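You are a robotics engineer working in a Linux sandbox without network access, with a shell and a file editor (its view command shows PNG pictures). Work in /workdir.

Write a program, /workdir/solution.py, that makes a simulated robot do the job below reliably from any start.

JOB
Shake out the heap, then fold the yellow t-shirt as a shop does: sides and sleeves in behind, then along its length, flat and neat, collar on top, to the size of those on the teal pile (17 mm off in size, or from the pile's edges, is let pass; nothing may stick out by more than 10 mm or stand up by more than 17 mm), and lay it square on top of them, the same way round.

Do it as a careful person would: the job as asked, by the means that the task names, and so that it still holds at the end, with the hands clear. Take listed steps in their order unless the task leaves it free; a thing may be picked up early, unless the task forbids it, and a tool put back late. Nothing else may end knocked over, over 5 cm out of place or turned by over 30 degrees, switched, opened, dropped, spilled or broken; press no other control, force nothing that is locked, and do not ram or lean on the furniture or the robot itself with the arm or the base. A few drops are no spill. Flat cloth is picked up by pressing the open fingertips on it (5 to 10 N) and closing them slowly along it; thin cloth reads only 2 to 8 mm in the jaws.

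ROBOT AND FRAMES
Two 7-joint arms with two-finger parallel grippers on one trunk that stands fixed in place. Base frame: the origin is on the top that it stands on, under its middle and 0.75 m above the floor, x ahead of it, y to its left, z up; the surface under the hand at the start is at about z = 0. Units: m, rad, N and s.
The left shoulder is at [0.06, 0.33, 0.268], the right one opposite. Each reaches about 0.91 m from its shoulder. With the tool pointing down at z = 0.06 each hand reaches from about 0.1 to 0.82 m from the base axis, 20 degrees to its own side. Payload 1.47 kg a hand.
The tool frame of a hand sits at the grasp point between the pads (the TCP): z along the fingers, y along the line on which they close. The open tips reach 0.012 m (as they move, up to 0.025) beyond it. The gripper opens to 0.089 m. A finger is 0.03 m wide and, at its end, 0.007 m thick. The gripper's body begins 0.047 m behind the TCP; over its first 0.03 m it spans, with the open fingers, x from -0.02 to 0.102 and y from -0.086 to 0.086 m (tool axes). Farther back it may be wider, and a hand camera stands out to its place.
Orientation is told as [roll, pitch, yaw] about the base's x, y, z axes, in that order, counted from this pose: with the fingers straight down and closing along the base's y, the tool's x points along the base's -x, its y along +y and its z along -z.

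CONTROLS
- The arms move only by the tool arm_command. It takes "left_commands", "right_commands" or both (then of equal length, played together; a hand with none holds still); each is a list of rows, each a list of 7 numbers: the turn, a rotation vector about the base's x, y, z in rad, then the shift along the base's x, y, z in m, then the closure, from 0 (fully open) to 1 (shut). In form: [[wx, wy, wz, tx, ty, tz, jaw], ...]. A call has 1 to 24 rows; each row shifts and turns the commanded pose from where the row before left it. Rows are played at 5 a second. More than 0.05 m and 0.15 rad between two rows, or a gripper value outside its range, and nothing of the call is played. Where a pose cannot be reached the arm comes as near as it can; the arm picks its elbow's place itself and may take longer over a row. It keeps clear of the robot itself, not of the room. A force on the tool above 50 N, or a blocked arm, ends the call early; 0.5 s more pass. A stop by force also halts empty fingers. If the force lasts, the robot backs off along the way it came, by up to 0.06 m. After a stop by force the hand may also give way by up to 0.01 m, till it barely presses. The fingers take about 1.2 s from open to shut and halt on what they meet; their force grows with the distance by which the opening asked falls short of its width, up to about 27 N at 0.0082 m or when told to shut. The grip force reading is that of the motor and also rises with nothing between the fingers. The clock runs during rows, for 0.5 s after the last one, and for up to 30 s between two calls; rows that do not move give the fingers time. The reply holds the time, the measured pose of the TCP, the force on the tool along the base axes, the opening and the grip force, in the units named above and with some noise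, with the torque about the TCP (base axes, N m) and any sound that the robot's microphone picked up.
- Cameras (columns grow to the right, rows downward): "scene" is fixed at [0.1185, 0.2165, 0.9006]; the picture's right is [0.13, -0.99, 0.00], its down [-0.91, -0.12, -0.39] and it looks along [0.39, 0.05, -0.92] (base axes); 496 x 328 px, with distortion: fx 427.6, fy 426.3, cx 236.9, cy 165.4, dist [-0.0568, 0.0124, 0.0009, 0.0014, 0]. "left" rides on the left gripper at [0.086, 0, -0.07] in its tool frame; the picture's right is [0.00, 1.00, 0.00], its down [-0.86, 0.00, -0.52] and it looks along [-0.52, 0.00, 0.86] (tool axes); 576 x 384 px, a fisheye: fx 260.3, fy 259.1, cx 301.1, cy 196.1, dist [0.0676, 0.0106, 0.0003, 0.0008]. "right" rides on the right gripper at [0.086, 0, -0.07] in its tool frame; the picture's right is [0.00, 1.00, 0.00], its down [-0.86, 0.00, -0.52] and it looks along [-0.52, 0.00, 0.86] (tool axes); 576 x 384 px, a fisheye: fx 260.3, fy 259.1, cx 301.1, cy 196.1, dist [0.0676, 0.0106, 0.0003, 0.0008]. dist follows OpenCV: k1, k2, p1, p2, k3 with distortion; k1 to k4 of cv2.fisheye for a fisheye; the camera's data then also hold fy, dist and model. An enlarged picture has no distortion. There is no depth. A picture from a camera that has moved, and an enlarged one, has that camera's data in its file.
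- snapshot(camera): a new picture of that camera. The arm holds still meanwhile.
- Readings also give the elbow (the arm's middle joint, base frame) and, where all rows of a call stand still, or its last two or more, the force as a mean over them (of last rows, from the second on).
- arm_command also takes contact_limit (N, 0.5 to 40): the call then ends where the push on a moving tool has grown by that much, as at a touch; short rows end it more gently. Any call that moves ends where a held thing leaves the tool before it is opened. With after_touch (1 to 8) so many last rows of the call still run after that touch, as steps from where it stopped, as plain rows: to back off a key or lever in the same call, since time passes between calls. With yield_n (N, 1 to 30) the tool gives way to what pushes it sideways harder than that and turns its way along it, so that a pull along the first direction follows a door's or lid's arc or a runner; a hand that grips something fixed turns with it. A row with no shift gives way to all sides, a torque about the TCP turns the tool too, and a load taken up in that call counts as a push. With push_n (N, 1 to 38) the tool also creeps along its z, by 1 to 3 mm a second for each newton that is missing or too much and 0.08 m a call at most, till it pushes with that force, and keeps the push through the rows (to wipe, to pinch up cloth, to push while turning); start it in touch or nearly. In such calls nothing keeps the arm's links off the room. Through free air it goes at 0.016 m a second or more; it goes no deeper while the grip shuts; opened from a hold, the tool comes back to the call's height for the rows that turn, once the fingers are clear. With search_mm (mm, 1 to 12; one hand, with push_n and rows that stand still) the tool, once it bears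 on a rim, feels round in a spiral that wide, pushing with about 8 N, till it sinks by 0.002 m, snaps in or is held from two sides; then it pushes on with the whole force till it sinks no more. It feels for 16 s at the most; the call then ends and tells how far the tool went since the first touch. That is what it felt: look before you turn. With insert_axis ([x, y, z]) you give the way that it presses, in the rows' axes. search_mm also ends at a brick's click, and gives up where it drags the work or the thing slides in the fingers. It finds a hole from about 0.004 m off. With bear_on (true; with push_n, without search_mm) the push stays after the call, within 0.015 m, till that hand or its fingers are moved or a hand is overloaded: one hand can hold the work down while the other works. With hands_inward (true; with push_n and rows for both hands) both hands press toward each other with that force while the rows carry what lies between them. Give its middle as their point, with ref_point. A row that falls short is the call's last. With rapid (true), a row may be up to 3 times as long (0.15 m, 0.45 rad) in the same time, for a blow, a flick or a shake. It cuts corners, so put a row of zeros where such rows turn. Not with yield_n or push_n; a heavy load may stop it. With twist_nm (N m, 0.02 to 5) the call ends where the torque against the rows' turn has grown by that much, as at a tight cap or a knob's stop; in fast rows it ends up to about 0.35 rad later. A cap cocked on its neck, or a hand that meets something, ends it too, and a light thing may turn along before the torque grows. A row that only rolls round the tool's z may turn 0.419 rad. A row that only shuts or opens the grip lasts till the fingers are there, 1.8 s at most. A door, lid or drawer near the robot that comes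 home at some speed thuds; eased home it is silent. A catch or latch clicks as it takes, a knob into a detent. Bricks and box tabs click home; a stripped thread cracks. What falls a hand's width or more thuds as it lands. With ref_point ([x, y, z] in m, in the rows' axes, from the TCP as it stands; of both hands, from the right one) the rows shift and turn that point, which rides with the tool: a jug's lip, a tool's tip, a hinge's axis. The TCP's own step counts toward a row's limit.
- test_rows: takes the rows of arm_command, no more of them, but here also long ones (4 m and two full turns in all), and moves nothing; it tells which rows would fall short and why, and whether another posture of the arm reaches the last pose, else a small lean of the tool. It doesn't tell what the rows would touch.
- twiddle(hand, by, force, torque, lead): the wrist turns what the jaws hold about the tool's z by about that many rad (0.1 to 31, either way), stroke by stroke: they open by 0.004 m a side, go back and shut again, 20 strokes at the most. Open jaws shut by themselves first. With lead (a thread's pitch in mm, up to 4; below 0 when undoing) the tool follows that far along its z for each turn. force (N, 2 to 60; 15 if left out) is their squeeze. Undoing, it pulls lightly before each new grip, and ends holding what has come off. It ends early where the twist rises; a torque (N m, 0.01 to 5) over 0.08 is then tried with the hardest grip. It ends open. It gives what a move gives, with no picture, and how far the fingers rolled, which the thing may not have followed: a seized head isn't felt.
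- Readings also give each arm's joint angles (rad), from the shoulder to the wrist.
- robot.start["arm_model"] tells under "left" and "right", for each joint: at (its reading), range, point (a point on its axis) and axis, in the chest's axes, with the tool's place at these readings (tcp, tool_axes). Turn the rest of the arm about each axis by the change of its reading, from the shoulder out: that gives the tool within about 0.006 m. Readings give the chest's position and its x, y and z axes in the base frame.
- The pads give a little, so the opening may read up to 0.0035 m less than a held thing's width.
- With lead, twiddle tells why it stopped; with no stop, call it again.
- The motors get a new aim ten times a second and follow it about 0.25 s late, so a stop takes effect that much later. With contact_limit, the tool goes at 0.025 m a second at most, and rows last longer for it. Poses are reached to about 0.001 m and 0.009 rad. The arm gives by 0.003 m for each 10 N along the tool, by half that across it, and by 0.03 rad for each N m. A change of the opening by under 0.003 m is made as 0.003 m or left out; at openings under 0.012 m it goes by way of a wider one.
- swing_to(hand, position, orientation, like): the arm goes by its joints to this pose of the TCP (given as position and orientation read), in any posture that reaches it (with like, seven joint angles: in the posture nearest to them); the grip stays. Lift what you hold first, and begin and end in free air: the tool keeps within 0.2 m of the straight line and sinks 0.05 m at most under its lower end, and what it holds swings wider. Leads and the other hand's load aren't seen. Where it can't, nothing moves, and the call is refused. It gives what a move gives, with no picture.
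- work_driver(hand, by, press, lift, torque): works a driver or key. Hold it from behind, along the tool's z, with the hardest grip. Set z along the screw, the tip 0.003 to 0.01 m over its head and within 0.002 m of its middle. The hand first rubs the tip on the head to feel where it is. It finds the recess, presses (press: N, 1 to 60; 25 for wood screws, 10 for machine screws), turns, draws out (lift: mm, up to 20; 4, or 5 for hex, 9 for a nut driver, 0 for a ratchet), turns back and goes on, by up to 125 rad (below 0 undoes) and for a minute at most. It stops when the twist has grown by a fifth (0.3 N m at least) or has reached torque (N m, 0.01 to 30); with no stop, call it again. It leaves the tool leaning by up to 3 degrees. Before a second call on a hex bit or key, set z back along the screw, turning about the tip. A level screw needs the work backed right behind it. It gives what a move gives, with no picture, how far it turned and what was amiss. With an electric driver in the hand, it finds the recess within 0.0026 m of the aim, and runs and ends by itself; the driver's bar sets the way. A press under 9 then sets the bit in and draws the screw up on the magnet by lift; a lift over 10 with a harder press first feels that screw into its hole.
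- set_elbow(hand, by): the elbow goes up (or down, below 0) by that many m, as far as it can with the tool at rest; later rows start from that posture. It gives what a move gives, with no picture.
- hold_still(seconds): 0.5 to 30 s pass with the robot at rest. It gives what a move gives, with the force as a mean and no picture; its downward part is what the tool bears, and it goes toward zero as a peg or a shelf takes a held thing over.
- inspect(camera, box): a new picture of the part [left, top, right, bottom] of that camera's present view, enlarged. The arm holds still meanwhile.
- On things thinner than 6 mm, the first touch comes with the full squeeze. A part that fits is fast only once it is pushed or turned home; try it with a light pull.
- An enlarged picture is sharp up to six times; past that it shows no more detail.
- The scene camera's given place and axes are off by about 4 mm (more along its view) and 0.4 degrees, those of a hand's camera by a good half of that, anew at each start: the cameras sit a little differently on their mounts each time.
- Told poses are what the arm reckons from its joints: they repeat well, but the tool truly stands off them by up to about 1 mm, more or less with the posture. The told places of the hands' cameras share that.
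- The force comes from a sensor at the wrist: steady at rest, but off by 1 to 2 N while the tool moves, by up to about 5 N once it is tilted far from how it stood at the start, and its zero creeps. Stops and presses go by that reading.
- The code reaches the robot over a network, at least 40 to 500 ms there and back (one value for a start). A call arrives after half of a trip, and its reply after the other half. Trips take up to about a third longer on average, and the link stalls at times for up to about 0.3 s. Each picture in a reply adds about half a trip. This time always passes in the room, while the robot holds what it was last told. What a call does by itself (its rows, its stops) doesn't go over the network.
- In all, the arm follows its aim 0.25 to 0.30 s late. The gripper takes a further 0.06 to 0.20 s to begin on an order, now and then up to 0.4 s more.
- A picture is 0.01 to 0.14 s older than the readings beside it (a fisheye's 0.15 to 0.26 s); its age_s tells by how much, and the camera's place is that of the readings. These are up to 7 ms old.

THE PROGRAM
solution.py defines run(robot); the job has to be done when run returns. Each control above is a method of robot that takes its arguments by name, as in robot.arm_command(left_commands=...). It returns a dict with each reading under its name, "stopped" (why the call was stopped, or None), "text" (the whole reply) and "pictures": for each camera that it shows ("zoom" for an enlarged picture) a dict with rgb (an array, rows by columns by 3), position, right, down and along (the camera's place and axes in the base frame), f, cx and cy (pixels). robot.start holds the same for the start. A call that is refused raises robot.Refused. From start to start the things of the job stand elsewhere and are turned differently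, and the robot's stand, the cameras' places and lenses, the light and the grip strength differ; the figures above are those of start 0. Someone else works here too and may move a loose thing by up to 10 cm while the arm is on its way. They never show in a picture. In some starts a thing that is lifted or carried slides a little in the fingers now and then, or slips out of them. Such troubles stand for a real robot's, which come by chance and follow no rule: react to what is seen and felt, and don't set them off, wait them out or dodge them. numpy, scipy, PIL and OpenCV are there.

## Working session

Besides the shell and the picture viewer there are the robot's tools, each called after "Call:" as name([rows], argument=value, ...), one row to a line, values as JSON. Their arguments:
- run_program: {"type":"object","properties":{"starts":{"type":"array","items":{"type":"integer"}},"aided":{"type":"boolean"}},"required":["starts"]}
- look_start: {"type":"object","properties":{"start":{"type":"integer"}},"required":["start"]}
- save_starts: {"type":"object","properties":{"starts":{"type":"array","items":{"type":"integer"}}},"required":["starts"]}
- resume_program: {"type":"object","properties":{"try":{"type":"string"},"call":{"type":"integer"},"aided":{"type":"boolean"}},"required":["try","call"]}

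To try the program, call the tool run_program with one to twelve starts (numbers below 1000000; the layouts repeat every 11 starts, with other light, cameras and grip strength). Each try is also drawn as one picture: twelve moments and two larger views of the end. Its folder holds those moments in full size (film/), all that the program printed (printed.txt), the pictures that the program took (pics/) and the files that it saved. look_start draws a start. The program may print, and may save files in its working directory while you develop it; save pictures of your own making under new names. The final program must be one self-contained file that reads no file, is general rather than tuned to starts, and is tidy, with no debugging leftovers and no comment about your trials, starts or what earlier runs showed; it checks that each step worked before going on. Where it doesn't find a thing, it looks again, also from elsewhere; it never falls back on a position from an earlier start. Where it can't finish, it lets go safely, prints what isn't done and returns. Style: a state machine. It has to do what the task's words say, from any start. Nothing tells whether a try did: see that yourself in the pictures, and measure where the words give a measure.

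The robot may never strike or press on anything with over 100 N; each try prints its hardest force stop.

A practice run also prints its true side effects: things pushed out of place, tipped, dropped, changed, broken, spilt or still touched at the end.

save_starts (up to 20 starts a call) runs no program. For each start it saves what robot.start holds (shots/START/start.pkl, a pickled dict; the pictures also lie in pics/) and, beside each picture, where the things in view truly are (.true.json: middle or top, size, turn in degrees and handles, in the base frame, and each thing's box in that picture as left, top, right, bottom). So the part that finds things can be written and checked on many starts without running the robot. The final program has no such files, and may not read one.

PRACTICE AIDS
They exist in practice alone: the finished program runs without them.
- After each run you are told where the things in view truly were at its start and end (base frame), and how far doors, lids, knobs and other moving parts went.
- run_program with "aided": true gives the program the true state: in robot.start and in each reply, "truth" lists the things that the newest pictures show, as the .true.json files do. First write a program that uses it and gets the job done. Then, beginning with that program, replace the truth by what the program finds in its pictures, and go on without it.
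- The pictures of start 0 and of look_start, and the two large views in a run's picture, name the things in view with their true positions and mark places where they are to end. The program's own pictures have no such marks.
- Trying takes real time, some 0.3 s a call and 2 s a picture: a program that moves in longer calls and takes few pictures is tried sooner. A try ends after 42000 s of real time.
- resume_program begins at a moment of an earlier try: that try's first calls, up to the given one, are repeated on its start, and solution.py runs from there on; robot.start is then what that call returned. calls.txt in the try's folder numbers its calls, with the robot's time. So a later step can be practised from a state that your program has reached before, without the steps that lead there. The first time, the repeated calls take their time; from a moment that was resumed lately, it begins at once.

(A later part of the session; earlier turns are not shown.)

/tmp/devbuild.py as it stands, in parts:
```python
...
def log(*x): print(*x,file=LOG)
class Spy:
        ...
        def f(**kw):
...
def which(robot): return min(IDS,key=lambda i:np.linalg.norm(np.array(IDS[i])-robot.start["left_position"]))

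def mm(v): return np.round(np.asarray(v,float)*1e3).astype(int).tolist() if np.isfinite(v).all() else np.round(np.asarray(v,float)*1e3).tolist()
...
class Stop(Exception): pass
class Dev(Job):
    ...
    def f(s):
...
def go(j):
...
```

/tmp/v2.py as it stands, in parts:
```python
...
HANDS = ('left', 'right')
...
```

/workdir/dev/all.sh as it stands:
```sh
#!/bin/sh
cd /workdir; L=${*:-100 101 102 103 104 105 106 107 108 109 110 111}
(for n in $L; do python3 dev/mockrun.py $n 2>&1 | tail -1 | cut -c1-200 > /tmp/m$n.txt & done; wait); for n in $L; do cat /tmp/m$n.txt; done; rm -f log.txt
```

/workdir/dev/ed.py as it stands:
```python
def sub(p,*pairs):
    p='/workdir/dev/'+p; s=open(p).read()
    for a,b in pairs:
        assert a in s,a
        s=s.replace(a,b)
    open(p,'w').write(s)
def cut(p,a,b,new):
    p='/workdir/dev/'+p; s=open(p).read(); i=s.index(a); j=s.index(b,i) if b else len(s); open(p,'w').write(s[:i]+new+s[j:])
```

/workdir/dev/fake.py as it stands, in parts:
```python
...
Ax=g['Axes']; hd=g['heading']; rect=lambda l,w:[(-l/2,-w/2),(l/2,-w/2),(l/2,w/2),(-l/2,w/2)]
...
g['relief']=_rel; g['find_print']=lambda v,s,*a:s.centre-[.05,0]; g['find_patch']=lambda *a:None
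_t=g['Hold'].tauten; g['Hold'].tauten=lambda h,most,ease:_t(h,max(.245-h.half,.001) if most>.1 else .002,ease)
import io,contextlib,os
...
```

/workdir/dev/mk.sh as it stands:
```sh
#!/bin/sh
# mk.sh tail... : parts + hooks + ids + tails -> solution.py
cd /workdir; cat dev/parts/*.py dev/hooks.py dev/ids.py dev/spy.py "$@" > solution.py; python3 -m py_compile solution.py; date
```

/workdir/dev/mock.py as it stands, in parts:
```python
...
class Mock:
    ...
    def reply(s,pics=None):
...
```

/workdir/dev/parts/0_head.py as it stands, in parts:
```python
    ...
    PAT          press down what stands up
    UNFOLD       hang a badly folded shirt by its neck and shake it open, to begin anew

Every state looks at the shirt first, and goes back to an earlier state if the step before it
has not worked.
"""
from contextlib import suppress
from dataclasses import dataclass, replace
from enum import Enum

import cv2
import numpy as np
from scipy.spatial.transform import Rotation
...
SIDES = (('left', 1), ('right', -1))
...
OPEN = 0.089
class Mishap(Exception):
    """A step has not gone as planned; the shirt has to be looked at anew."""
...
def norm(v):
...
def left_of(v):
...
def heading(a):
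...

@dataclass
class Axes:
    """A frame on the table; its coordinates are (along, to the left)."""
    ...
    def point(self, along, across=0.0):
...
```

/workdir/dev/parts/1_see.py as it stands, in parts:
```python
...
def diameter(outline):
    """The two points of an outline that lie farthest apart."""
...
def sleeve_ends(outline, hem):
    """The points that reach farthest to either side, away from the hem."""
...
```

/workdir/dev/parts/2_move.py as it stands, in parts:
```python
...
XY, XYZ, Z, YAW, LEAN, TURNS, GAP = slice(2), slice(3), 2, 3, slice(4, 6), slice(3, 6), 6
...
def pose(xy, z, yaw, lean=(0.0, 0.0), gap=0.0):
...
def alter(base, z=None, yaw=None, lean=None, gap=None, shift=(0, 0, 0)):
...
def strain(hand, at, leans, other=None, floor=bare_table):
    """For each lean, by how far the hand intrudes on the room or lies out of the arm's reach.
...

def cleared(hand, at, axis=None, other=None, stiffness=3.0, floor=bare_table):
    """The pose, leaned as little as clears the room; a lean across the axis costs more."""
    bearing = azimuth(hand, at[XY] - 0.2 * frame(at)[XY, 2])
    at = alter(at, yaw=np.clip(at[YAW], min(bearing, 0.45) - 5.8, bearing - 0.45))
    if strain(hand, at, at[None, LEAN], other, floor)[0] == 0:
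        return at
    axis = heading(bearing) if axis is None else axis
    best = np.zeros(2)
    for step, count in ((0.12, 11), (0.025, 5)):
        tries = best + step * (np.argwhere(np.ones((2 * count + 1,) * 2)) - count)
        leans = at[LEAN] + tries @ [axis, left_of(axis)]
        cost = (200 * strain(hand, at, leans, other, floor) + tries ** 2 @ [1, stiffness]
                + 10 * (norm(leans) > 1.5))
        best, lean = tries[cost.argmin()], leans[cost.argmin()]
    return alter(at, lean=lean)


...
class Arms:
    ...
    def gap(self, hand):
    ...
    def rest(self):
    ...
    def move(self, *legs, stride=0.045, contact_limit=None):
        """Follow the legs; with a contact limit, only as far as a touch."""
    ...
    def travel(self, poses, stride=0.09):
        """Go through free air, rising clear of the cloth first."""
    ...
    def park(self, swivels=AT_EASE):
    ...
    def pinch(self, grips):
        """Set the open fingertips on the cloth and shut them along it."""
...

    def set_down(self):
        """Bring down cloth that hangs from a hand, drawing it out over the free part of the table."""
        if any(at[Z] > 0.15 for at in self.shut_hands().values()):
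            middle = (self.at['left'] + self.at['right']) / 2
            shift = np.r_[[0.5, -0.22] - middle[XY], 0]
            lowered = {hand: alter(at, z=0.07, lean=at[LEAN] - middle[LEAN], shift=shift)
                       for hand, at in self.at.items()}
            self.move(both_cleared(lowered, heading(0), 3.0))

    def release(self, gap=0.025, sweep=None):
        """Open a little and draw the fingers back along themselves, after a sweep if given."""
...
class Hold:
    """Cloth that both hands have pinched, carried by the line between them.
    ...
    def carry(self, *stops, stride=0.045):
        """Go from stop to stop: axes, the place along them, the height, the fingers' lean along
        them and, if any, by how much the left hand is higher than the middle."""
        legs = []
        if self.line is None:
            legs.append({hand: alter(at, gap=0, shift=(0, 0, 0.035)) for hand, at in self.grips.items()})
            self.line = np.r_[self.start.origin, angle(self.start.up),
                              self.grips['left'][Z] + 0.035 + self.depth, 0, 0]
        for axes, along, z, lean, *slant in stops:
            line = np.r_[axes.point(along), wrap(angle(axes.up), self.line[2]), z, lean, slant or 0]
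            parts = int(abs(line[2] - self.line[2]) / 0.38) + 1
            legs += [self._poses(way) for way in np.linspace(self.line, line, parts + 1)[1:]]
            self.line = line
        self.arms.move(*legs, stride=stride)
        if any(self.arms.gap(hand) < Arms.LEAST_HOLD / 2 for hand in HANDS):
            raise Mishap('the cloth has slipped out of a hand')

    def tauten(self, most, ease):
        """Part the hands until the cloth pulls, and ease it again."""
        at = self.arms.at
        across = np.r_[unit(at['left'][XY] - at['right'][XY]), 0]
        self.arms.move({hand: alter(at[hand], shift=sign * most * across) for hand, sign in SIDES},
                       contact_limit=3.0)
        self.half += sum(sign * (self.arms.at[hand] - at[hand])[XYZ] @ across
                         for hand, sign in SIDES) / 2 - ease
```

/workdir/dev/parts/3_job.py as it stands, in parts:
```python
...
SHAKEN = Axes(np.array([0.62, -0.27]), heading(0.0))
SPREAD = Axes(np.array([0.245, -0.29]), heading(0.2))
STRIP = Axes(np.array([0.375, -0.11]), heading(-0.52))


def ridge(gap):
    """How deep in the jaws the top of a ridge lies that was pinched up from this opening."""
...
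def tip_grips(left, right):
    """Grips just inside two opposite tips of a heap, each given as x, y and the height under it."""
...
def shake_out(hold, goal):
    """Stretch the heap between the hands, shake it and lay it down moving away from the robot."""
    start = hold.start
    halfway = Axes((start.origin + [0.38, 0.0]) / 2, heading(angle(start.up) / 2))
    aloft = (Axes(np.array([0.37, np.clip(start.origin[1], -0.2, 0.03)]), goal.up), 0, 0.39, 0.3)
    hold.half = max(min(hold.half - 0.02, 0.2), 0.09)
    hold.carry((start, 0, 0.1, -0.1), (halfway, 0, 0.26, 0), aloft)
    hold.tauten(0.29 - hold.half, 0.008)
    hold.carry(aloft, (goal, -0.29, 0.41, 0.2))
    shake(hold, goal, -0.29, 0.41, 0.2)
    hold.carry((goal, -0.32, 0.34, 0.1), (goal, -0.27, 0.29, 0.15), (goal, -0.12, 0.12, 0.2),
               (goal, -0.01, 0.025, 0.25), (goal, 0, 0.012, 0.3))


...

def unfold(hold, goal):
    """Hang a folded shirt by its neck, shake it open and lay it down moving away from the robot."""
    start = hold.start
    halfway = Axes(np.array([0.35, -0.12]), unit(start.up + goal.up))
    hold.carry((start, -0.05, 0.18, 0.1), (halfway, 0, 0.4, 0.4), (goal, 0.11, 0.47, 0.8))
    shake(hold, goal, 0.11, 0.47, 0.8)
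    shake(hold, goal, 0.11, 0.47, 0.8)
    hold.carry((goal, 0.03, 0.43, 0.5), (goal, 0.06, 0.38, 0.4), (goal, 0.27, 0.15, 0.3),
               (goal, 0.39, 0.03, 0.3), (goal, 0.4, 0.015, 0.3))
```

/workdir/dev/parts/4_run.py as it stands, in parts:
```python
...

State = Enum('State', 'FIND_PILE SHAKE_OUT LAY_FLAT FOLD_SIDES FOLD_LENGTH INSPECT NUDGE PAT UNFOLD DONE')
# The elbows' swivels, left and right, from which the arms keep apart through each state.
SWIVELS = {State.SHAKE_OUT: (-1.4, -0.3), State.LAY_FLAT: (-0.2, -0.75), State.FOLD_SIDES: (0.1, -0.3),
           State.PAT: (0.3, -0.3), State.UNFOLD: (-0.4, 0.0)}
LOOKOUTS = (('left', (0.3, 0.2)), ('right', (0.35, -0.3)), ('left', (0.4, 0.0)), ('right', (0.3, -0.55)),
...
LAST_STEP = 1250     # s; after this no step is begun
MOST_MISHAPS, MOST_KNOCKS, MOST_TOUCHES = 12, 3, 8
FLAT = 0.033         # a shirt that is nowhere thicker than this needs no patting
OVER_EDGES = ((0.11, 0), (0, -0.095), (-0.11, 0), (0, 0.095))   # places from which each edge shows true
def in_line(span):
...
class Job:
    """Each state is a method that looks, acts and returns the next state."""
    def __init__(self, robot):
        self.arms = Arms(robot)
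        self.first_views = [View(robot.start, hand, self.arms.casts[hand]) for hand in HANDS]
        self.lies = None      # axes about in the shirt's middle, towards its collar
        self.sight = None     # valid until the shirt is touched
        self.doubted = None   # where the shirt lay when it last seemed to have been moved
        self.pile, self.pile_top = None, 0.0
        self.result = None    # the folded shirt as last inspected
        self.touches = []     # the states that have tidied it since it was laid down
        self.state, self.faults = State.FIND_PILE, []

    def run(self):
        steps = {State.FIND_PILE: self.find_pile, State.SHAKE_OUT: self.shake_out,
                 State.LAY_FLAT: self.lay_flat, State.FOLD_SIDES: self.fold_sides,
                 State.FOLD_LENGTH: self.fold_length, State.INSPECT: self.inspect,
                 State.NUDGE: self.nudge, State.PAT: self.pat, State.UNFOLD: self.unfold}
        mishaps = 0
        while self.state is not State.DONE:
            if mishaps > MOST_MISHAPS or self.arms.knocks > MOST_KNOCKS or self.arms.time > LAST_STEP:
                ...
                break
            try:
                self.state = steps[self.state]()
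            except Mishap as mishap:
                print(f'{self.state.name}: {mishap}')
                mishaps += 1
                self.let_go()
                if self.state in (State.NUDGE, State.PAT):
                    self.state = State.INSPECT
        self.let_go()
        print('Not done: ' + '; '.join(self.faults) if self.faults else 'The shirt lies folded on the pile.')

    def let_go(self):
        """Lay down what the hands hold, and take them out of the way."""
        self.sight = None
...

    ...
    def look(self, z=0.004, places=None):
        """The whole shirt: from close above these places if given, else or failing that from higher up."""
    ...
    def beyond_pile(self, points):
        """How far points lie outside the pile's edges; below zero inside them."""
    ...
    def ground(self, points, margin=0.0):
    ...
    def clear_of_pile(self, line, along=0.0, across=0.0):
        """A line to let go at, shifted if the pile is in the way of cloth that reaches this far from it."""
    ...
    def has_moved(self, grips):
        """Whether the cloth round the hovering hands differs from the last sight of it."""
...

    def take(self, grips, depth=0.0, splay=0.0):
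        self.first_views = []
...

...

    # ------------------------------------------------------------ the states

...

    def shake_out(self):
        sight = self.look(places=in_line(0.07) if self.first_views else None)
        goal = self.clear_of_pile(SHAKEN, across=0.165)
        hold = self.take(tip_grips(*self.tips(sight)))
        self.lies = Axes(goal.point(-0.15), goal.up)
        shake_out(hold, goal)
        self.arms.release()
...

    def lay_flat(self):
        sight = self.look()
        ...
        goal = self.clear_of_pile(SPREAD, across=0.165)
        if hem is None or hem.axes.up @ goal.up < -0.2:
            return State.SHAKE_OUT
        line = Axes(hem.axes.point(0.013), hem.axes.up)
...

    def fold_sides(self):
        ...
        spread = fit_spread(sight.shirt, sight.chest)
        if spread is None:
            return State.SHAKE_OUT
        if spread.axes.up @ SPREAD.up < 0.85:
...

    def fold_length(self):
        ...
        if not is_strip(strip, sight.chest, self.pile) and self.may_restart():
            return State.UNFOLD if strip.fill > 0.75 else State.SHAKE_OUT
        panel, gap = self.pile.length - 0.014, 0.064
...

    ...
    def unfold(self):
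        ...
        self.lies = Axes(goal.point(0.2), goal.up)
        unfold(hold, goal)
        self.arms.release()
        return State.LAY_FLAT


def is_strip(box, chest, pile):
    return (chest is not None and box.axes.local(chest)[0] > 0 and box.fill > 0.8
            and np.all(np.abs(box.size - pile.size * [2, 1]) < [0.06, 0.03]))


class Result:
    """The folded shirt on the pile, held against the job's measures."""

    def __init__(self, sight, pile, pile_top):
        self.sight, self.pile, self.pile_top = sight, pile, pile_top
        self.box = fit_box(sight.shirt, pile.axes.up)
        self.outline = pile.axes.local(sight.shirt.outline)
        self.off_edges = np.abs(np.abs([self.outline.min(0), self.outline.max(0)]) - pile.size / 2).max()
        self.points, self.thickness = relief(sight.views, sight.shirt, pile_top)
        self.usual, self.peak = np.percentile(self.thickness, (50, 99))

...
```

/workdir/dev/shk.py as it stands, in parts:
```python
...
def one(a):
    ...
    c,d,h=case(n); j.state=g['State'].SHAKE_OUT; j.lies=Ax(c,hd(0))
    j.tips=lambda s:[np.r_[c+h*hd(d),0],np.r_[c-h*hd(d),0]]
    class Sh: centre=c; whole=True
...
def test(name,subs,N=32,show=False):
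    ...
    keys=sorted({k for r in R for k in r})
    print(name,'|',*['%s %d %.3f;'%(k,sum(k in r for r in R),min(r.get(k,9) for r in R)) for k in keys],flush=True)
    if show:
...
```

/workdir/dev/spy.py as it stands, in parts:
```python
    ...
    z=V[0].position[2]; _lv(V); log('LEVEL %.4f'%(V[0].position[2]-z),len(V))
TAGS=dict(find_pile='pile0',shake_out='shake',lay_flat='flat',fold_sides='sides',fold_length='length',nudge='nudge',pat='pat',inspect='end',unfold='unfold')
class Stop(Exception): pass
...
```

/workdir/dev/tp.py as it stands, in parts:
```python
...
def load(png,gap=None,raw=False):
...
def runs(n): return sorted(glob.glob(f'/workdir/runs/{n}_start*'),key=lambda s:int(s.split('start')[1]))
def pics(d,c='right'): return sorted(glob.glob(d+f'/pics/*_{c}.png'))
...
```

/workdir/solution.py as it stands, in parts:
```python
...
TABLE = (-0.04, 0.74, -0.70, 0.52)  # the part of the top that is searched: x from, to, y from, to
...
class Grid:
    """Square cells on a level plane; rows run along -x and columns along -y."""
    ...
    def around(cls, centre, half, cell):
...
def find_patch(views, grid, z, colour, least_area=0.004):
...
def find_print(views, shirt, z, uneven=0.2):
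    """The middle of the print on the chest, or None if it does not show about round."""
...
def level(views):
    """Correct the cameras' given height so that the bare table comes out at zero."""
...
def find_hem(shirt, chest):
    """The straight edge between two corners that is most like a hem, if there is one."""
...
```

```bash
cd /workdir; cp dev/final_v2.py solution.py; cat dev/tp.py | cut -c1-170; cd dev; cat > /tmp/c.py <<'E'
import sys; sys.path.insert(0,'/workdir/dev')
from tp import *
for r in ('030','031'):
  for d in runs(r):
    F=pics(d,'right'); 
    # the first three right-hand pictures after the hover picture
    F=[f for f in F if not f.split('/')[-1].startswith('000')][1:4]
    V=[load(f,0.0888) for f in F]; level(V); P=find_patch(V,Grid(*TABLE),0.004,yellowness); c=find_print(V,P,0.004); h=find_hem(P,c)
    G=Grid.around(P.centre,0.3,0.002); b=find_patch(V,G,0.004,brownness,0.0001)
    print(d[-3:],c is not None,'brown %.4f'%(b.area if b else 0),h and '%.2f'%h.width,end=' | ')
E
cd /workdir; python3 /tmp/c.py
```

```text
"""offline helpers: load the program's parts, and pictures of runs as Views"""
import json,glob,sys,cv2,numpy as np
from scipy.spatial.transform import Rotation
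G={'__name__':'sol'}; sys.modules['sol']=sys.modules[__name__]
exec(''.join(open(f).read() for f in sorted(glob.glob('/workdir/dev/parts/*.py'))),G)
if 'tool_axes' not in G: G['tool_axes']=lambda r,h: Rotation.from_euler('xyz',r[h+'_orientation']).as_matrix()@np.diag([-1.,1,-1])
globals().update({k:v for k,v in G.items() if not k.startswith('__')})
import functools
@functools.lru_cache(None)
def cast_of(d,c): return colour_cast(load(f'{d}/000_{c}.png',0.0888,True))
def load(png,gap=None,raw=False):
    p=json.load(open(png[:-4]+'.json')); p['rgb']=cv2.imread(png)[...,::-1].copy(); c=png[:-4].split('_')[-1]; r={'pictures':{c:p}}
    if c in('left','right'):
        d,a,y=[np.array(p[k]) for k in('down','along','right')]; R=Rotation.from_matrix(np.c_[-0.856*d-0.517*a,y,-0.517*d+0.856*a]).as_matrix()
        r.update({c+'_position':np.array(p['position'])-R@[0.086,0,-0.07],c+'_orientation':Rotation.from_matrix(R@np.diag([-1.,1,-1])).as_euler('xyz'),c+'_finger_gap':gap
    v=View(r,c,1.0 if raw or c=='scene' else cast_of(png.rsplit('/',1)[0],c))
    if gap is None: v.hand=None
    return v
def paint(views,grid,z):
    s=np.zeros(grid.shape+(3,)); n=np.zeros(grid.shape+(1,))+1e-6
    for v in views:
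        w=grid.seen(v,z)[...,None]; s+=grid.sample(v,v.rgb,z)*w; n+=w
    return np.ascontiguousarray((s/n).clip(0,255).astype(np.uint8)[...,::-1])
def px(grid,p): return tuple(int(round(v)) for v in ((grid.corner-np.asarray(p)[:2])/grid.cell)[::-1])
def dots(im,grid,P,col,r=0):
    for p in np.atleast_2d(P):
        if np.isfinite(p).all(): cv2.circle(im,px(grid,p),r,col,-1 if r<3 else 1)
def runs(n): return sorted(glob.glob(f'/workdir/runs/{n}_start*'),key=lambda s:int(s.split('start')[1]))
def pics(d,c='right'): return sorted(glob.glob(d+f'/pics/*_{c}.png'))
sys.path.insert(0,'/workdir/dev')
from mont import mont
import re
def sets(d):
    """[(tag, camera, [views], [following log lines])] for each levelled set of views in a run"""
    F=sorted(f for f in glob.glob(d+'/pics/*.png') if not f.split('/')[-1].startswith('000')); out=[]; cur=[]; k=0
    for l in open(d+'/log.txt'):
        if l.startswith('PIC'): w=l.split(); cur.append((w[2],w[3],F[k],None if w[4]=='None' else float(w[4]))); k+=1
        elif l.startswith('LEVEL'):
            w=l.split(); n=int(w[2]) if len(w)>2 else 3; V=[load(c[2],c[3]) for c in cur[-n:]]
            for v in V: v.position[2]+=float(w[1])
            out.append((cur[-1][0],cur[-1][1],V,[])); cur=[]
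        elif out and not l.startswith('['): out[-1][3].append(l)
    return out
class RGrid(Grid):
    """a grid along given axes"""
    def __init__(s,ax,l,w,cell): s.ax=ax; Grid.__init__(s,-l,l,-w,w,cell)
    def to_table(s,c): p=Grid.to_table(s,c); return s.ax.origin+p[...,:1]*s.ax.up+p[...,1:]*left_of(s.ax.up)
_px=px
def px(g,p): return _px(g,g.ax.local(np.asarray(p)[:2]) if hasattr(g,'ax') else p)
def boxof(lines,tag=''):
    for l in lines:
        m=re.match(r'BOX '+tag+r'.*?\[(-?\d+), (-?\d+)\] (\S+)',l)
        if m: return Axes(np.array([int(m[1]),int(m[2])])/1e3,heading(float(m[3])))
def truth(lines):
    for l in lines:
        m=re.search(r'TRUTH.*?(\[\[.*?\]\]) neck (\[.*?\]) top (\S+)',l)
        if m: return np.array(eval(m[1])+[eval(m[2])]),float(m[3])
def cmap(H,lo,hi): return cv2.applyColorMap(np.clip((H-lo)/(hi-lo)*255,0,255).astype(np.uint8),cv2.COLORMAP_TURBO)
300 True brown 0.0062 0.31 | 301 True brown 0.0061 0.31 | 302 True brown 0.0049 0.30 | 303 True brown 0.0057 0.31 | 304 True brown 0.0052 0.31 | 305 True brown 0.0068 0.31 | 306 True brown 0.0055 0.31 | 307 True brown 0.0061 0.31 | 308 True brown 0.0053 0.31 | 309 True brown 0.0056 0.31 | 310 True brown 0.0057 0.31 | 311 True brown 0.0066 0.31 | 312 False brown 0.0000 None | 313 True brown 0.0063 0.31 | 314 True brown 0.0026 0.31 | 315 True brown 0.0062 0.31 | 316 True brown 0.0055 0.31 | 317 True brown 0.0059 0.30 | 318 True brown 0.0048 0.31 | 319 True brown 0.0050 0.31 | 320 True brown 0.0057 0.31 | 321 True brown 0.0056 0.30 | 322 True brown 0.0058 0.30 | 323 True brown 0.0053 0.31 | 
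```

```bash
cd /workdir; mkdir -p dev/bak032; cp dev/parts/*.py dev/bak032/
python3 - <<'E'
import sys; sys.path.insert(0,'/workdir/dev')
from ed import *
sub('parts/0_head.py',("""    UNFOLD       hang a badly folded shirt by its neck and shake it open, to begin anew

Every state looks at the shirt first, and goes back to an earlier state if the step before it
has not worked.
""","""
Every state looks at the shirt first, and goes back to an earlier state if the step before it
has not worked. These states lead back from a bad fold, a slip or a shirt that lies face down:

    UNFOLD       hang a badly folded shirt by its neck and shake it open
    DRAW_OUT     hang the shirt by one tip and trail it over the table, the opposite corner last
    SPAN         shake it out by these two ends, which lays it down doubled along a diagonal
    OPEN_OUT     shake it out by the two sleeves that then stand out
"""))
sub('parts/1_see.py',("""@dataclass
class Hem:""",'''def doubled_sleeves(outline):
    """Of a shirt doubled along a diagonal: the tip farthest from it, and its end farther from that tip."""
    ends = diameter(outline)
    apex = outline[np.abs((outline - ends[0]) @ left_of(ends[1] - ends[0])).argmax()]
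    return np.array([apex, ends[norm(ends - apex).argmax()]])


@dataclass
class Hem:'''))
sub('parts/2_move.py',("""    def set_down(self):""",'''    def holders(self):
        """The hands from which cloth hangs."""
        return [hand for hand, at in self.at.items()
                if at[GAP] < self.LEAST_HOLD and at[Z] > 0.06 and self.gap(hand) > self.LEAST_HOLD / 2]

    def set_down(self):'''),
("""        self.arms.move(*legs, stride=stride)
        if any(self.arms.gap""","""        self.arms.move(*legs, stride=stride)
        self.check()

    def check(self):
        if any(self.arms.gap"""))
cut('parts/2_move.py',"    def tauten(self","",'''    def tauten(self, widest, pull=1.3):
        """Part the hands step by step until the cloth pulls with this force, well below a pinch's hold."""
        arms, across = self.arms, np.r_[left_of(heading(self.line[2])), 0]

        def tension():
            return np.subtract(arms.reply['right_force'], arms.reply['left_force']) @ across / 2

        arms.rest()
        taut = tension() + pull
        for _ in range(24):
            missing = taut - tension()
            if missing < 0.1 or self.half > widest:
                return
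            step = np.clip(0.013 * missing, 0.003, 0.018) * across
            wider = {hand: alter(arms.at[hand], shift=sign * step) for hand, sign in SIDES}
            arms.move(wider, {**wider, 'rows': 3}, contact_limit=2.5)
            self.half = (arms.at['left'] - arms.at['right'])[XYZ] @ across / 2
            self.check()


''')
sub('parts/3_job.py',("hold.tauten(0.29 - hold.half, 0.008)","hold.tauten(0.275)"),
("""STRIP = Axes(np.array([0.375, -0.11]), heading(-0.52))
""","""STRIP = Axes(np.array([0.375, -0.11]), heading(-0.52))
# A single hand trails the shirt along this x, between these y at its left and right.
LANE_X, LANES = 0.48, {'left': (0.38, -0.17), 'right': (0.13, -0.5)}
"""),
("""def unfold(hold, goal):""",'''def trail(arms, hand, side):
    """Lift the shirt in one hand and draw it out over the table to the left (+1) or right (-1)."""
    def over(share, z):
        place = LANE_X - 0.1 * z, start + share * (end - start)
        return {hand: cleared(hand, pose(place, z, at[YAW]))}

    other, sign = SIDES[hand == 'left']
    start, end = LANES[hand][::-side]
    aside = pose((0.42, LANES[other][sign < 0] + 0.03 * sign), 0.2, arms.at[other][YAW], gap=OPEN)
    arms.travel({other: cleared(other, aside)})
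    at = arms.at[hand]
    arms.move({hand: cleared(hand, alter(at, z=max(at[Z], 0.3)))}, over(0, 0.44))
    arms.move(over(0.55, 0.13), over(0.75, 0.035), over(1, 0.015))


def unfold(hold, goal):'''))
sub('parts/4_run.py',
("State = Enum('State', 'FIND_PILE SHAKE_OUT LAY_FLAT FOLD_SIDES FOLD_LENGTH INSPECT NUDGE PAT UNFOLD DONE')",
 "State = Enum('State', 'FIND_PILE SHAKE_OUT LAY_FLAT FOLD_SIDES FOLD_LENGTH INSPECT NUDGE PAT '\n                      'UNFOLD DRAW_OUT SPAN OPEN_OUT DONE')"),
("State.UNFOLD: (-0.4, 0.0)}","State.UNFOLD: (-0.4, 0.0), State.SPAN: (-0.3, -0.3),\n           State.OPEN_OUT: (-0.3, -0.3)}"),
("MOST_MISHAPS, MOST_KNOCKS, MOST_TOUCHES = 12, 3, 8","MOST_MISHAPS, MOST_KNOCKS, MOST_TOUCHES = 12, 3, 8\nMOST_TRIES = 3       # a state that fails so often in a row is left, and the shirt is drawn out anew"),
("""        self.pile, self.pile_top = None, 0.0
""","""        self.shakes = 0       # how often it has been shaken out since it was last drawn out
        self.pile, self.pile_top = None, 0.0
"""),
("State.UNFOLD: self.unfold}\n        mishaps = 0","State.UNFOLD: self.unfold,\n                 State.DRAW_OUT: self.draw_out, State.SPAN: self.span, State.OPEN_OUT: self.open_out}\n        mishaps = tries = 0"),
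("""                self.state = steps[self.state]()
            except Mishap as mishap:
                print(f'{self.state.name}: {mishap}')
                mishaps += 1
                self.let_go()
                if self.state in (State.NUDGE, State.PAT):
                    self.state = State.INSPECT
""","""                following = steps[self.state]()
            except Mishap as mishap:
                print(f'{self.state.name}: {mishap}')
                mishaps, tries = mishaps + 1, tries + 1
                following = self.recover(tries)
            if following is not self.state:
                self.state, tries = following, 0
"""),
("""    def let_go(self):""",'''    def recover(self, tries):
        """Get the shirt out of the hands after a mishap, and choose the state to go on with."""
        holders = self.arms.holders()
        if len(holders) == 1:
            with suppress(Mishap):
                return self.trail(holders[0], dict(SIDES)[holders[0]])
        self.let_go()
        if self.state in (State.INSPECT, State.NUDGE, State.PAT):
            return State.INSPECT
        return self.state if tries < MOST_TRIES or self.state is State.FIND_PILE else State.DRAW_OUT

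    def start_over(self, sight):
        """A second shake mends small faults of a shirt that lies face up; else it is drawn out."""
        return State.SHAKE_OUT if sight.chest is not None and self.shakes < 2 else State.DRAW_OUT

    def let_go(self):'''))
cut('parts/4_run.py',"    def take(self","    # ------------------------------------------------------------ the states",'''    def grasp(self, grips):
        if any(out_of_reach(hand, at) for hand, at in grips.items()):
            raise Mishap('the place to pinch is out of reach')
        self.first_views = []
        self.arms.travel({hand: alter(at, shift=(0, 0, 0.11)) for hand, at in grips.items()}, 0.08)
        if self.has_moved(grips):
            raise Mishap('the shirt has been moved')
        self.sight = None
        self.arms.pinch(grips)

    def take(self, grips, depth=0.0, splay=0.0):
        self.grasp(grips)
        return Hold(self.arms, grips, lambda points: self.ground(points, 0.022) + depth, depth, splay)

    def grips_at_tips(self, sight, choose=None):
        """Grips at two tips of the outline: as chosen, else the sleeves' ends, else the farthest."""
        outline = sight.shirt.outline
        outline = outline[np.abs(self.beyond_pile(outline)) > 0.025]
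        if len(outline) < 20:
            raise Mishap('the shirt has no edge that can be pinched')
        hem = None if choose else find_hem(sight.shirt, sight.chest)
        tips = sleeve_ends(outline, hem) if hem else (choose or diameter)(outline)
        tips = tips if (tips[0] - tips[1]) @ heading(1.25) > 0 else tips[::-1]
        return tip_grips(*(np.r_[tip, self.ground(tip)] for tip in tips))

    def shake_by(self, grips):
        goal = self.clear_of_pile(SHAKEN, across=0.165)
        hold = self.take(grips)
        self.lies = Axes(goal.point(-0.15), goal.up)
        shake_out(hold, goal)
        self.arms.release()

    def trail(self, hand, side):
        self.lies, self.shakes = Axes(np.array([LANE_X, np.mean(LANES[hand])]), heading(0)), 0
        trail(self.arms, hand, side)
        self.arms.release()
        return State.SPAN

''')
cut('parts/4_run.py',"    def shake_out(self):","    def lay_flat(self):",'''    def shake_out(self):
        self.shake_by(self.grips_at_tips(self.look(places=in_line(0.07) if self.first_views else None)))
        self.shakes += 1
        return State.LAY_FLAT

''')
sub('parts/4_run.py',
("""goal.up < -0.2:
            return State.SHAKE_OUT""","""goal.up < -0.2:
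            return self.start_over(sight)"""),
("""        if spread is None:
            return State.SHAKE_OUT""","""        if spread is None:
            return self.start_over(sight)"""),
("strip.fill > 0.75 else State.SHAKE_OUT","strip.fill > 0.75 else State.DRAW_OUT"),
("""        unfold(hold, goal)
        self.arms.release()
        return State.LAY_FLAT
""",'''        unfold(hold, goal)
        self.arms.release()
        return State.LAY_FLAT

    def draw_out(self):
        sight = self.look()
        grips = self.grips_at_tips(sight)
        hand, sign = SIDES[not out_of_reach('right', grips['right'])]
        self.grasp({hand: grips[hand]})
        # The tip's change of sides turns over a shirt that does not show its print.
        return self.trail(hand, -sign if sight.chest is None else sign)

    def span(self):
        self.shake_by(self.grips_at_tips(self.look(), diameter))
        return State.OPEN_OUT

    def open_out(self):
        self.shake_by(self.grips_at_tips(self.look(), doubled_sleeves))
        return State.LAY_FLAT
'''))
sub('parts/2_move.py',("def cleared(hand, at,","def out_of_reach(hand, at):\n    return bool(strain(hand, at, at[None, LEAN])[0] > 0.025)\n\n\ndef cleared(hand, at,"))
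E
cat dev/parts/*.py > /tmp/v3.py; python3 -m pyflakes /tmp/v3.py; awk 'length>112' /tmp/v3.py; tail -c 300 dev/parts/2_move.py; head -c 200 dev/parts/3_job.py; cat dev/hooks.py | cut -c1-220; sed -n 28,50p dev/spy.py | cut -c1-220; cat dev/ids.py | cut -c1-200
```

```text
missing, 0.003, 0.018) * across
            wider = {hand: alter(arms.at[hand], shift=sign * step) for hand, sign in SIDES}
            arms.move(wider, {**wider, 'rows': 3}, contact_limit=2.5)
            self.half = (arms.at['left'] - arms.at['right'])[XYZ] @ across / 2
            self.check()


# ---------------------------------------------------------------- the steps

PRESS_Z = 0.0005   # fingertips at this height press on flat cloth with 5 to 10 N
SPLAY = 0.16       # hands that pinch cl# ---- dev hooks
import time,re
T0=time.time(); LOG=open('log.txt','a',buffering=1)
def log(*x): print(*x,file=LOG)
class Spy:
    def __init__(s,r): s.r=r; s.start=r.start; s.Refused=r.Refused; s.n=0; s.truth=None; s.tag=''; s.L=r.start
    def __getattr__(s,k):
        def f(**kw):
            L=getattr(s.r,k)(**kw); s.n+=1
            for t in L.get('truth',[]) or []:
                if t['name'].startswith('yellow'): s.truth=t
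            if k in('snapshot','inspect'): log('PIC #%d'%s.n,s.tag,kw['camera'],s.L.get(kw['camera']+'_finger_gap'))
            else:
                s.L=L; log('[%4.0fs t=%.1f #%d] %s'%(time.time()-T0,L['time'],s.n,s.tag),k,max([len(v) for v in kw.values() if isinstance(v,list)] or [0]),*['%s %s f%s g%.4f'%(h[0],np.round(L[h+'_position'],3).tolist(),L
                x=[l for l in L['text'].split('\n') if not re.match(r'(time|left_|right_|chest|truth)',l)]
                if any(w in ' '.join(x) for w in('short','stopp','reach','thud')): log('   TEXT',' '.join(x)[:420])
            return L
        return f
def tr(spy,tag):
    t=spy.truth
    if t: log('  TRUTH',tag,t['own_corners'],'neck',t['neck'],'top',t['top_z'],'open',t['lies_open'])
_faults=Result.faults
def _f(r,margin=0.0):
    if not margin: log('MEASURES',mm([np.abs(r.box.size-r.pile.size).max(),r.off_edges,0,max(r.box.stick_out()),r.peak-r.usual]),'peak',mm(r.peak))
    return _faults(r,margin)
Result.faults=_f
    setattr(Dev,name,f)
for _n,_t in TAGS.items(): _wrap(_n,_t)
def go(j):
    try: j.run()
    except Stop as m: print('stop',m)
    except Exception as m:
        import traceback; log(traceback.format_exc()[-600:]); print('CRASH',j.arms.robot.tag,repr(m)[:80])
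IDS={3: [0.3468, 0.4429, 0.3423], 134: [0.3977, 0.4518, 0.2735], 108: [0.364, 0.5276, 0.321], 102: [0.4143, 0.5103, 0.3483], 131: [0.4135, 0.4896, 0.3304], 106: [0.3683, 0.5241, 0.3043], 8: [0.3927, 0
def which(robot): return min(IDS,key=lambda i:np.linalg.norm(np.array(IDS[i])-robot.start["left_position"]))
python3.13: No module named pyflakes
```

```bash
cd /workdir; python3 - <<'E'
import sys; sys.path.insert(0,'/workdir/dev')
from ed import *
sub('parts/4_run.py',("""        shake_out(hold, goal)
        self.arms.release()
""","""        self.shakes += 1
        shake_out(hold, goal)
        self.arms.release()
"""),("""else None)))
        self.shakes += 1
""","""else None)))
"""),("self.lies, self.shakes = Axes(np.array([LANE_X, np.mean(LANES[hand])]), heading(0)), 0","self.lies = Axes(np.array([LANE_X, np.mean(LANES[hand])]), heading(0))"),
("""diameter))
        return State.OPEN_OUT""","""diameter))
        self.shakes = 0
        return State.OPEN_OUT"""),("since it was last drawn out","since it was last spanned"))
sub('spy.py',("unfold='unfold')","unfold='unfold',draw_out='draw',span='span',open_out='open')"))
sub('fake.py',("g['Hold'].tauten=lambda h,most,ease:_t(h,max(.245-h.half,.001) if most>.1 else .002,ease)","g['Hold'].tauten=lambda h,w:_t(h,.228)"))
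sub('shk.py',("    j.tips=lambda s:[np.r_[c+h*hd(d),0],np.r_[c-h*hd(d),0]]","    j.grips_at_tips=lambda s:g['tip_grips'](np.r_[c+h*hd(d),0],np.r_[c-h*hd(d),0]); T=g['Hold'].tauten; g['Hold'].tauten=lambda s,w:T(s,.228)"))
E
cat > dev/rec.py <<'E'
"""rec.py: recovery states alone in the mock"""
import sys; sys.path.insert(0,'dev')
import numpy as np, shk
from mock import Mock
from multiprocessing import Pool
A=np.array
def case(kind,n):
    r=np.random.default_rng(3000+n); N=lambda:r.normal(0,.02,2); U=r.uniform
    if kind=='span': return [(A([.48,.36]),A([.46,-.14])),(A([.46,.33]),A([.48,-.17])),(A([.48,.13]),A([.46,-.38])),(A([.46,.0]),A([.48,-.5]))][n%4]+A([N(),N()])
    if kind=='open': return [(A([.62,0]),A([.31,-.37])),(A([.31,-.17]),A([.62,-.54]))][n%2]+A([N()*[.3,1],N()])
    c=A([U(.35,.55),U(-.5,.3)]); d=U(-.3,2.8); h=U(.1,.2)*A([np.cos(d),np.sin(d)]); return np.clip(A([c+h,c-h]),[.22,-.64],[.65,.43])
def one(a):
    kind,n,subs=a; s=shk.SRC
    for x,y in subs:
        assert x in s,x
        s=s.replace(x,y)
    g={'__name__':'x'}; exec(s,g); g['level']=lambda v:None; T=g['Hold'].tauten; g['Hold'].tauten=lambda s,w:T(s,.255 if kind=='span' else .228)
    m=Mock(100+(6 if n%3==0 else 0),False); j=g['Job'](m); Ax=g['Axes']; hd=g['heading']; S=g['State']; t=case(kind,n)
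    j.pile=g['Box'](Ax(A([.215,.07]),hd(0)),.229,.189,1,None); j.pile_top=.041; j.has_moved=lambda g:False; j.lies=Ax(t.mean(0),hd(0))
    j.grips_at_tips=lambda *s:g['tip_grips'](np.r_[t[0],0],np.r_[t[1],0])
    class Sh: centre=t.mean(0); whole=True
    j.behold=lambda v,z:g['Sight']([],Sh,None if n%2 else 1)
    j.arms.move({k:g['alter'](at,z=.24) for k,at in j.arms.at.items()}); j.arms.park()
    j.arms.move({h:g['alter'](j.arms.at[h],yaw=y) for h,y in(('left',-1.6),('right',-3))}); m.warn=[]; W={}
    j.state=dict(span=S.SPAN,open=S.OPEN_OUT,draw=S.DRAW_OUT)[kind]
    try: dict(span=j.span,open=j.open_out,draw=j.draw_out)[kind](); j.arms.park()
    except (g['Mishap'],AssertionError) as e: W['MISHAP '+str(e)[-12:]]=-1
    for call,w in m.warn:
        for k,v in w.items():
            if v<(0.05 if ' j' in k else -0.01 if 'unreach' in k else -0.004):
                k='arms' if k.startswith('arms') else k; W[k]=min(v,W.get(k,9))
    return W
def test(kind,name,subs,N=24,show=False):
    with Pool(2) as p: R=p.map(one,[(kind,n,subs) for n in range(N)])
    keys=sorted({k for r in R for k in r})
    print(kind,name,'|',*['%s %d %.3f;'%(k,sum(k in r for r in R),min(r.get(k,9) for r in R)) for k in keys],flush=True)
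    if show:
        for n,r in enumerate(R):
            if r: print('  ',n,case(kind,n).round(2).tolist(),{k:round(float(v),3) for k,v in list(r.items())[:3]})
E
cat > /tmp/v.py <<'E'
import sys; sys.path.insert(0,'dev')
from rec import *
shk.test('nominal',[],48)
test('draw','base',[],40,True)
for k,st in (('span','State.SPAN'),('open','State.OPEN_OUT')):
  for l,r in ((-0.3,-0.3),(0.3,-0.3),(-0.9,-0.3),(0.3,0.2)): test(k,'%s %s'%(l,r),[(st+': (-0.3, -0.3)',st+': (%s, %s)'%(l,r))])
E
python3 /tmp/v.py 2>&1 | cut -c1-260
```

```text
nominal | left fore pole 3 -0.002;
draw base | arms 10 -0.052; right jump 2 -0.091;
   4 [[0.59, 0.43], [0.45, 0.15]] {'arms': -0.031}
   8 [[0.65, 0.38], [0.39, 0.14]] {'arms': -0.046}
   11 [[0.65, -0.02], [0.37, -0.07]] {'arms': -0.036}
   14 [[0.6, -0.33], [0.34, -0.63]] {'right jump': -0.049}
   17 [[0.46, 0.27], [0.37, 0.04]] {'arms': -0.021}
   19 [[0.49, 0.28], [0.39, -0.02]] {'arms': -0.007}
   20 [[0.55, 0.06], [0.43, -0.11]] {'arms': -0.052}
   22 [[0.52, 0.19], [0.32, 0.05]] {'arms': -0.014}
   23 [[0.53, -0.03], [0.22, -0.14]] {'arms': -0.017}
   35 [[0.35, 0.01], [0.44, -0.27]] {'right jump': -0.091}
   37 [[0.52, 0.12], [0.35, -0.03]] {'arms': -0.052}
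   39 [[0.46, 0.35], [0.37, 0.15]] {'arms': -0.016}
span -0.3 -0.3 | right j3 5 -0.037; right jump 1 -0.078;
span 0.3 -0.3 | arms 1 -0.005; right j3 5 -0.037; right jump 1 -0.078;
span -0.9 -0.3 | right j3 5 -0.037; right jump 1 -0.078;
span 0.3 0.2 | arms 1 -0.005; right jump 7 -0.408;
open -0.3 -0.3 |
open 0.3 -0.3 |
open -0.9 -0.3 |
open 0.3 0.2 | right j2 1 -0.386;
```

```bash
cd /workdir; python3 - <<'E'
import sys; sys.path.insert(0,'/workdir/dev')
from ed import *
sub('parts/3_job.py',("""def trail(arms, hand, side):""",'''def make_way(arms, hand):
    """Take the other hand out to its own side."""
    other, sign = SIDES[hand == 'left']
    place = 0.42, LANES[other][sign < 0] + 0.04 * sign
    arms.travel({other: cleared(other, pose(place, 0.2, arms.at[other][YAW], gap=OPEN))})


def trail(arms, hand, side):'''),
("""    other, sign = SIDES[hand == 'left']
    start, end = LANES[hand][::-side]
    aside = pose((0.42, LANES[other][sign < 0] + 0.03 * sign), 0.2, arms.at[other][YAW], gap=OPEN)
    arms.travel({other: cleared(other, aside)})
    at = arms.at[hand]
""","""    at, (start, end) = arms.at[hand], LANES[hand][::-side]
"""))
sub('parts/4_run.py',("""            with suppress(Mishap):
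                return self.trail(""","""            with suppress(Mishap):
                make_way(self.arms, holders[0])
                return self.trail("""),
("""        hand, sign = SIDES[not out_of_reach('right', grips['right'])]
""","""        hand, sign = SIDES[int(grips['right'][1] < 0.05 and not out_of_reach('right', grips['right']))]
        make_way(self.arms, hand)
"""))
E
cat > /tmp/v.py <<'E'
import sys; sys.path.insert(0,'dev')
from rec import *
test('draw','base',[],40,True)
st='State.SPAN'
test('span','base',[],24,True)
for l,r in ((-0.3,-0.9),(-0.3,-0.6),(-0.3,-0.1),(-0.3,0.6)): test('span','%s %s'%(l,r),[(st+': (-0.3, -0.3)',st+': (%s, %s)'%(l,r))])
E
python3 /tmp/v.py 2>&1 | cut -c1-260
```

```text
draw base | left j7 1 -0.069; right jump 3 -0.159;
   2 [[0.37, 0.07], [0.39, -0.22]] {'right jump': -0.159}
   7 [[0.3, 0.35], [0.58, 0.17]] {'left j7': -0.069}
   14 [[0.6, -0.33], [0.34, -0.63]] {'right jump': -0.049}
   35 [[0.35, 0.01], [0.44, -0.27]] {'right jump': -0.108}
span base | right j3 5 -0.037; right jump 1 -0.078;
   3 [[0.44, 0.0], [0.49, -0.48]] {'right j3': 0.023}
   7 [[0.44, 0.02], [0.5, -0.51]] {'right j3': -0.007}
   10 [[0.46, 0.13], [0.51, -0.35]] {'right j3': -0.037}
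   15 [[0.49, -0.0], [0.5, -0.48]] {'right j3': -0.019}
   22 [[0.5, 0.14], [0.45, -0.37]] {'right jump': -0.078}
   23 [[0.47, -0.0], [0.5, -0.49]] {'right j3': -0.01}
span -0.3 -0.9 | MISHAP 4417013406)) 1 -1.000; MISHAP 6441701341)) 1 -1.000; right jump 1 -0.325;
span -0.3 -0.6 | right j3 1 -0.104; right jump 1 -0.012;
span -0.3 -0.1 | right j3 1 -0.011; right jump 5 -0.190;
span -0.3 0.6 | right jump 8 -0.343;
```

```bash
cd /workdir; python3 - <<'E'
import sys; sys.path.insert(0,'/workdir/dev')
from ed import *
sub('parts/4_run.py',("State.SPAN: (-0.3, -0.3)","State.SPAN: (-0.3, -0.55)"))
E
cat > dev/m13.py <<'E'


# forced slips: (state tag, carry number, hands)
CASES=[('shake',2,['left']),('shake',2,['right']),('shake',2,HANDS),('flat',1,['left']),('flat',1,['right']),('sides',2,['left']),
       ('sides',2,['right']),('length',1,['left']),('length',1,['right']),('flat',1,HANDS),('shake',1,['left']),('shake',3,['right'])]
SL={'t':None}
_carry=Hold.carry
def _c(h,*a,**k):
    _carry(h,*a,**k); h.n=getattr(h,'n',0)+1; A=h.arms
    if SL['t'] is None and (A.robot.tag,h.n)==SL['case'][:2]:
        SL['t']=A.time; log('SLIP',SL['case'])
        for gap,n in((0.05,7),(0,7)):
            A.move(*[{s:alter(A.at[s],gap=gap,yaw=A.at[s][YAW]+0.02*(i%2)) for s in SL['case'][2]} for i in range(1,n+2)])
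        h.check(); raise Mishap('forced slip, but the cloth stayed')
Hold.carry=_c
_taut=Hold.tauten
def _t(h,w): _taut(h,w); log('TAUT %.3f'%(2*h.half))
Hold.tauten=_t
_grasp=Job.grasp
def _g(j,grips):
    log('GRIPS',*[mm(g[:2]) for g in grips.values()])
    if SL['t'] is not None and j.state is State.FOLD_SIDES: raise Stop('flat again after %.0f s'%(j.arms.time-SL['t']))
    if SL['t'] is not None and j.arms.time-SL['t']>430: raise Stop('not flat')
    _grasp(j,grips)
Job.grasp=_g
def run(robot):
    SL['case']=CASES[(which(robot)-100)%12]
    go(Dev(Spy(robot)))
E
sh dev/mk.sh dev/m13.py; sh dev/all.sh 100 102 103 106 107; cat dev/mockrun.py | cut -c1-200
```

```text
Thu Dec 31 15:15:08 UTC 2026
100 162 sw 0.063 shake left j7 0.068;
102 164 sw 0.065 shake left j1 -0.071;
103 154 sw 0.069
106 147 sw 0.069
107 267 sw 0.064
exec(open('dev/fake.py').read())
for n in map(int,sys.argv[1:]):
    rng=np.random.default_rng(n); m=Mock(n,False); W={}; S=g['Spy'].__init__
    def init(s,r): S(s,r); m.spy=s
    g['Spy'].__init__=init; ac=m.arm_command
    def cmd(**k):
        c=len(m.warn); r=ac(**k)
        for _,w in m.warn[c:]:
            for a,v in w.items(): W[m.spy.tag+' '+a]=min(v,W.get(m.spy.tag+' '+a,9))
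        return r
    m.arm_command=cmd; g['run'](m); g['Spy'].__init__=S
    print(n,'%.0f sw %.3f'%(m.t,m.swing),*['%s %.3f;'%(k,v) for k,v in W.items() if v<(0.1 if ' j' in k else -0.01 if 'unreach' in k else 0)][:5],flush=True)
```

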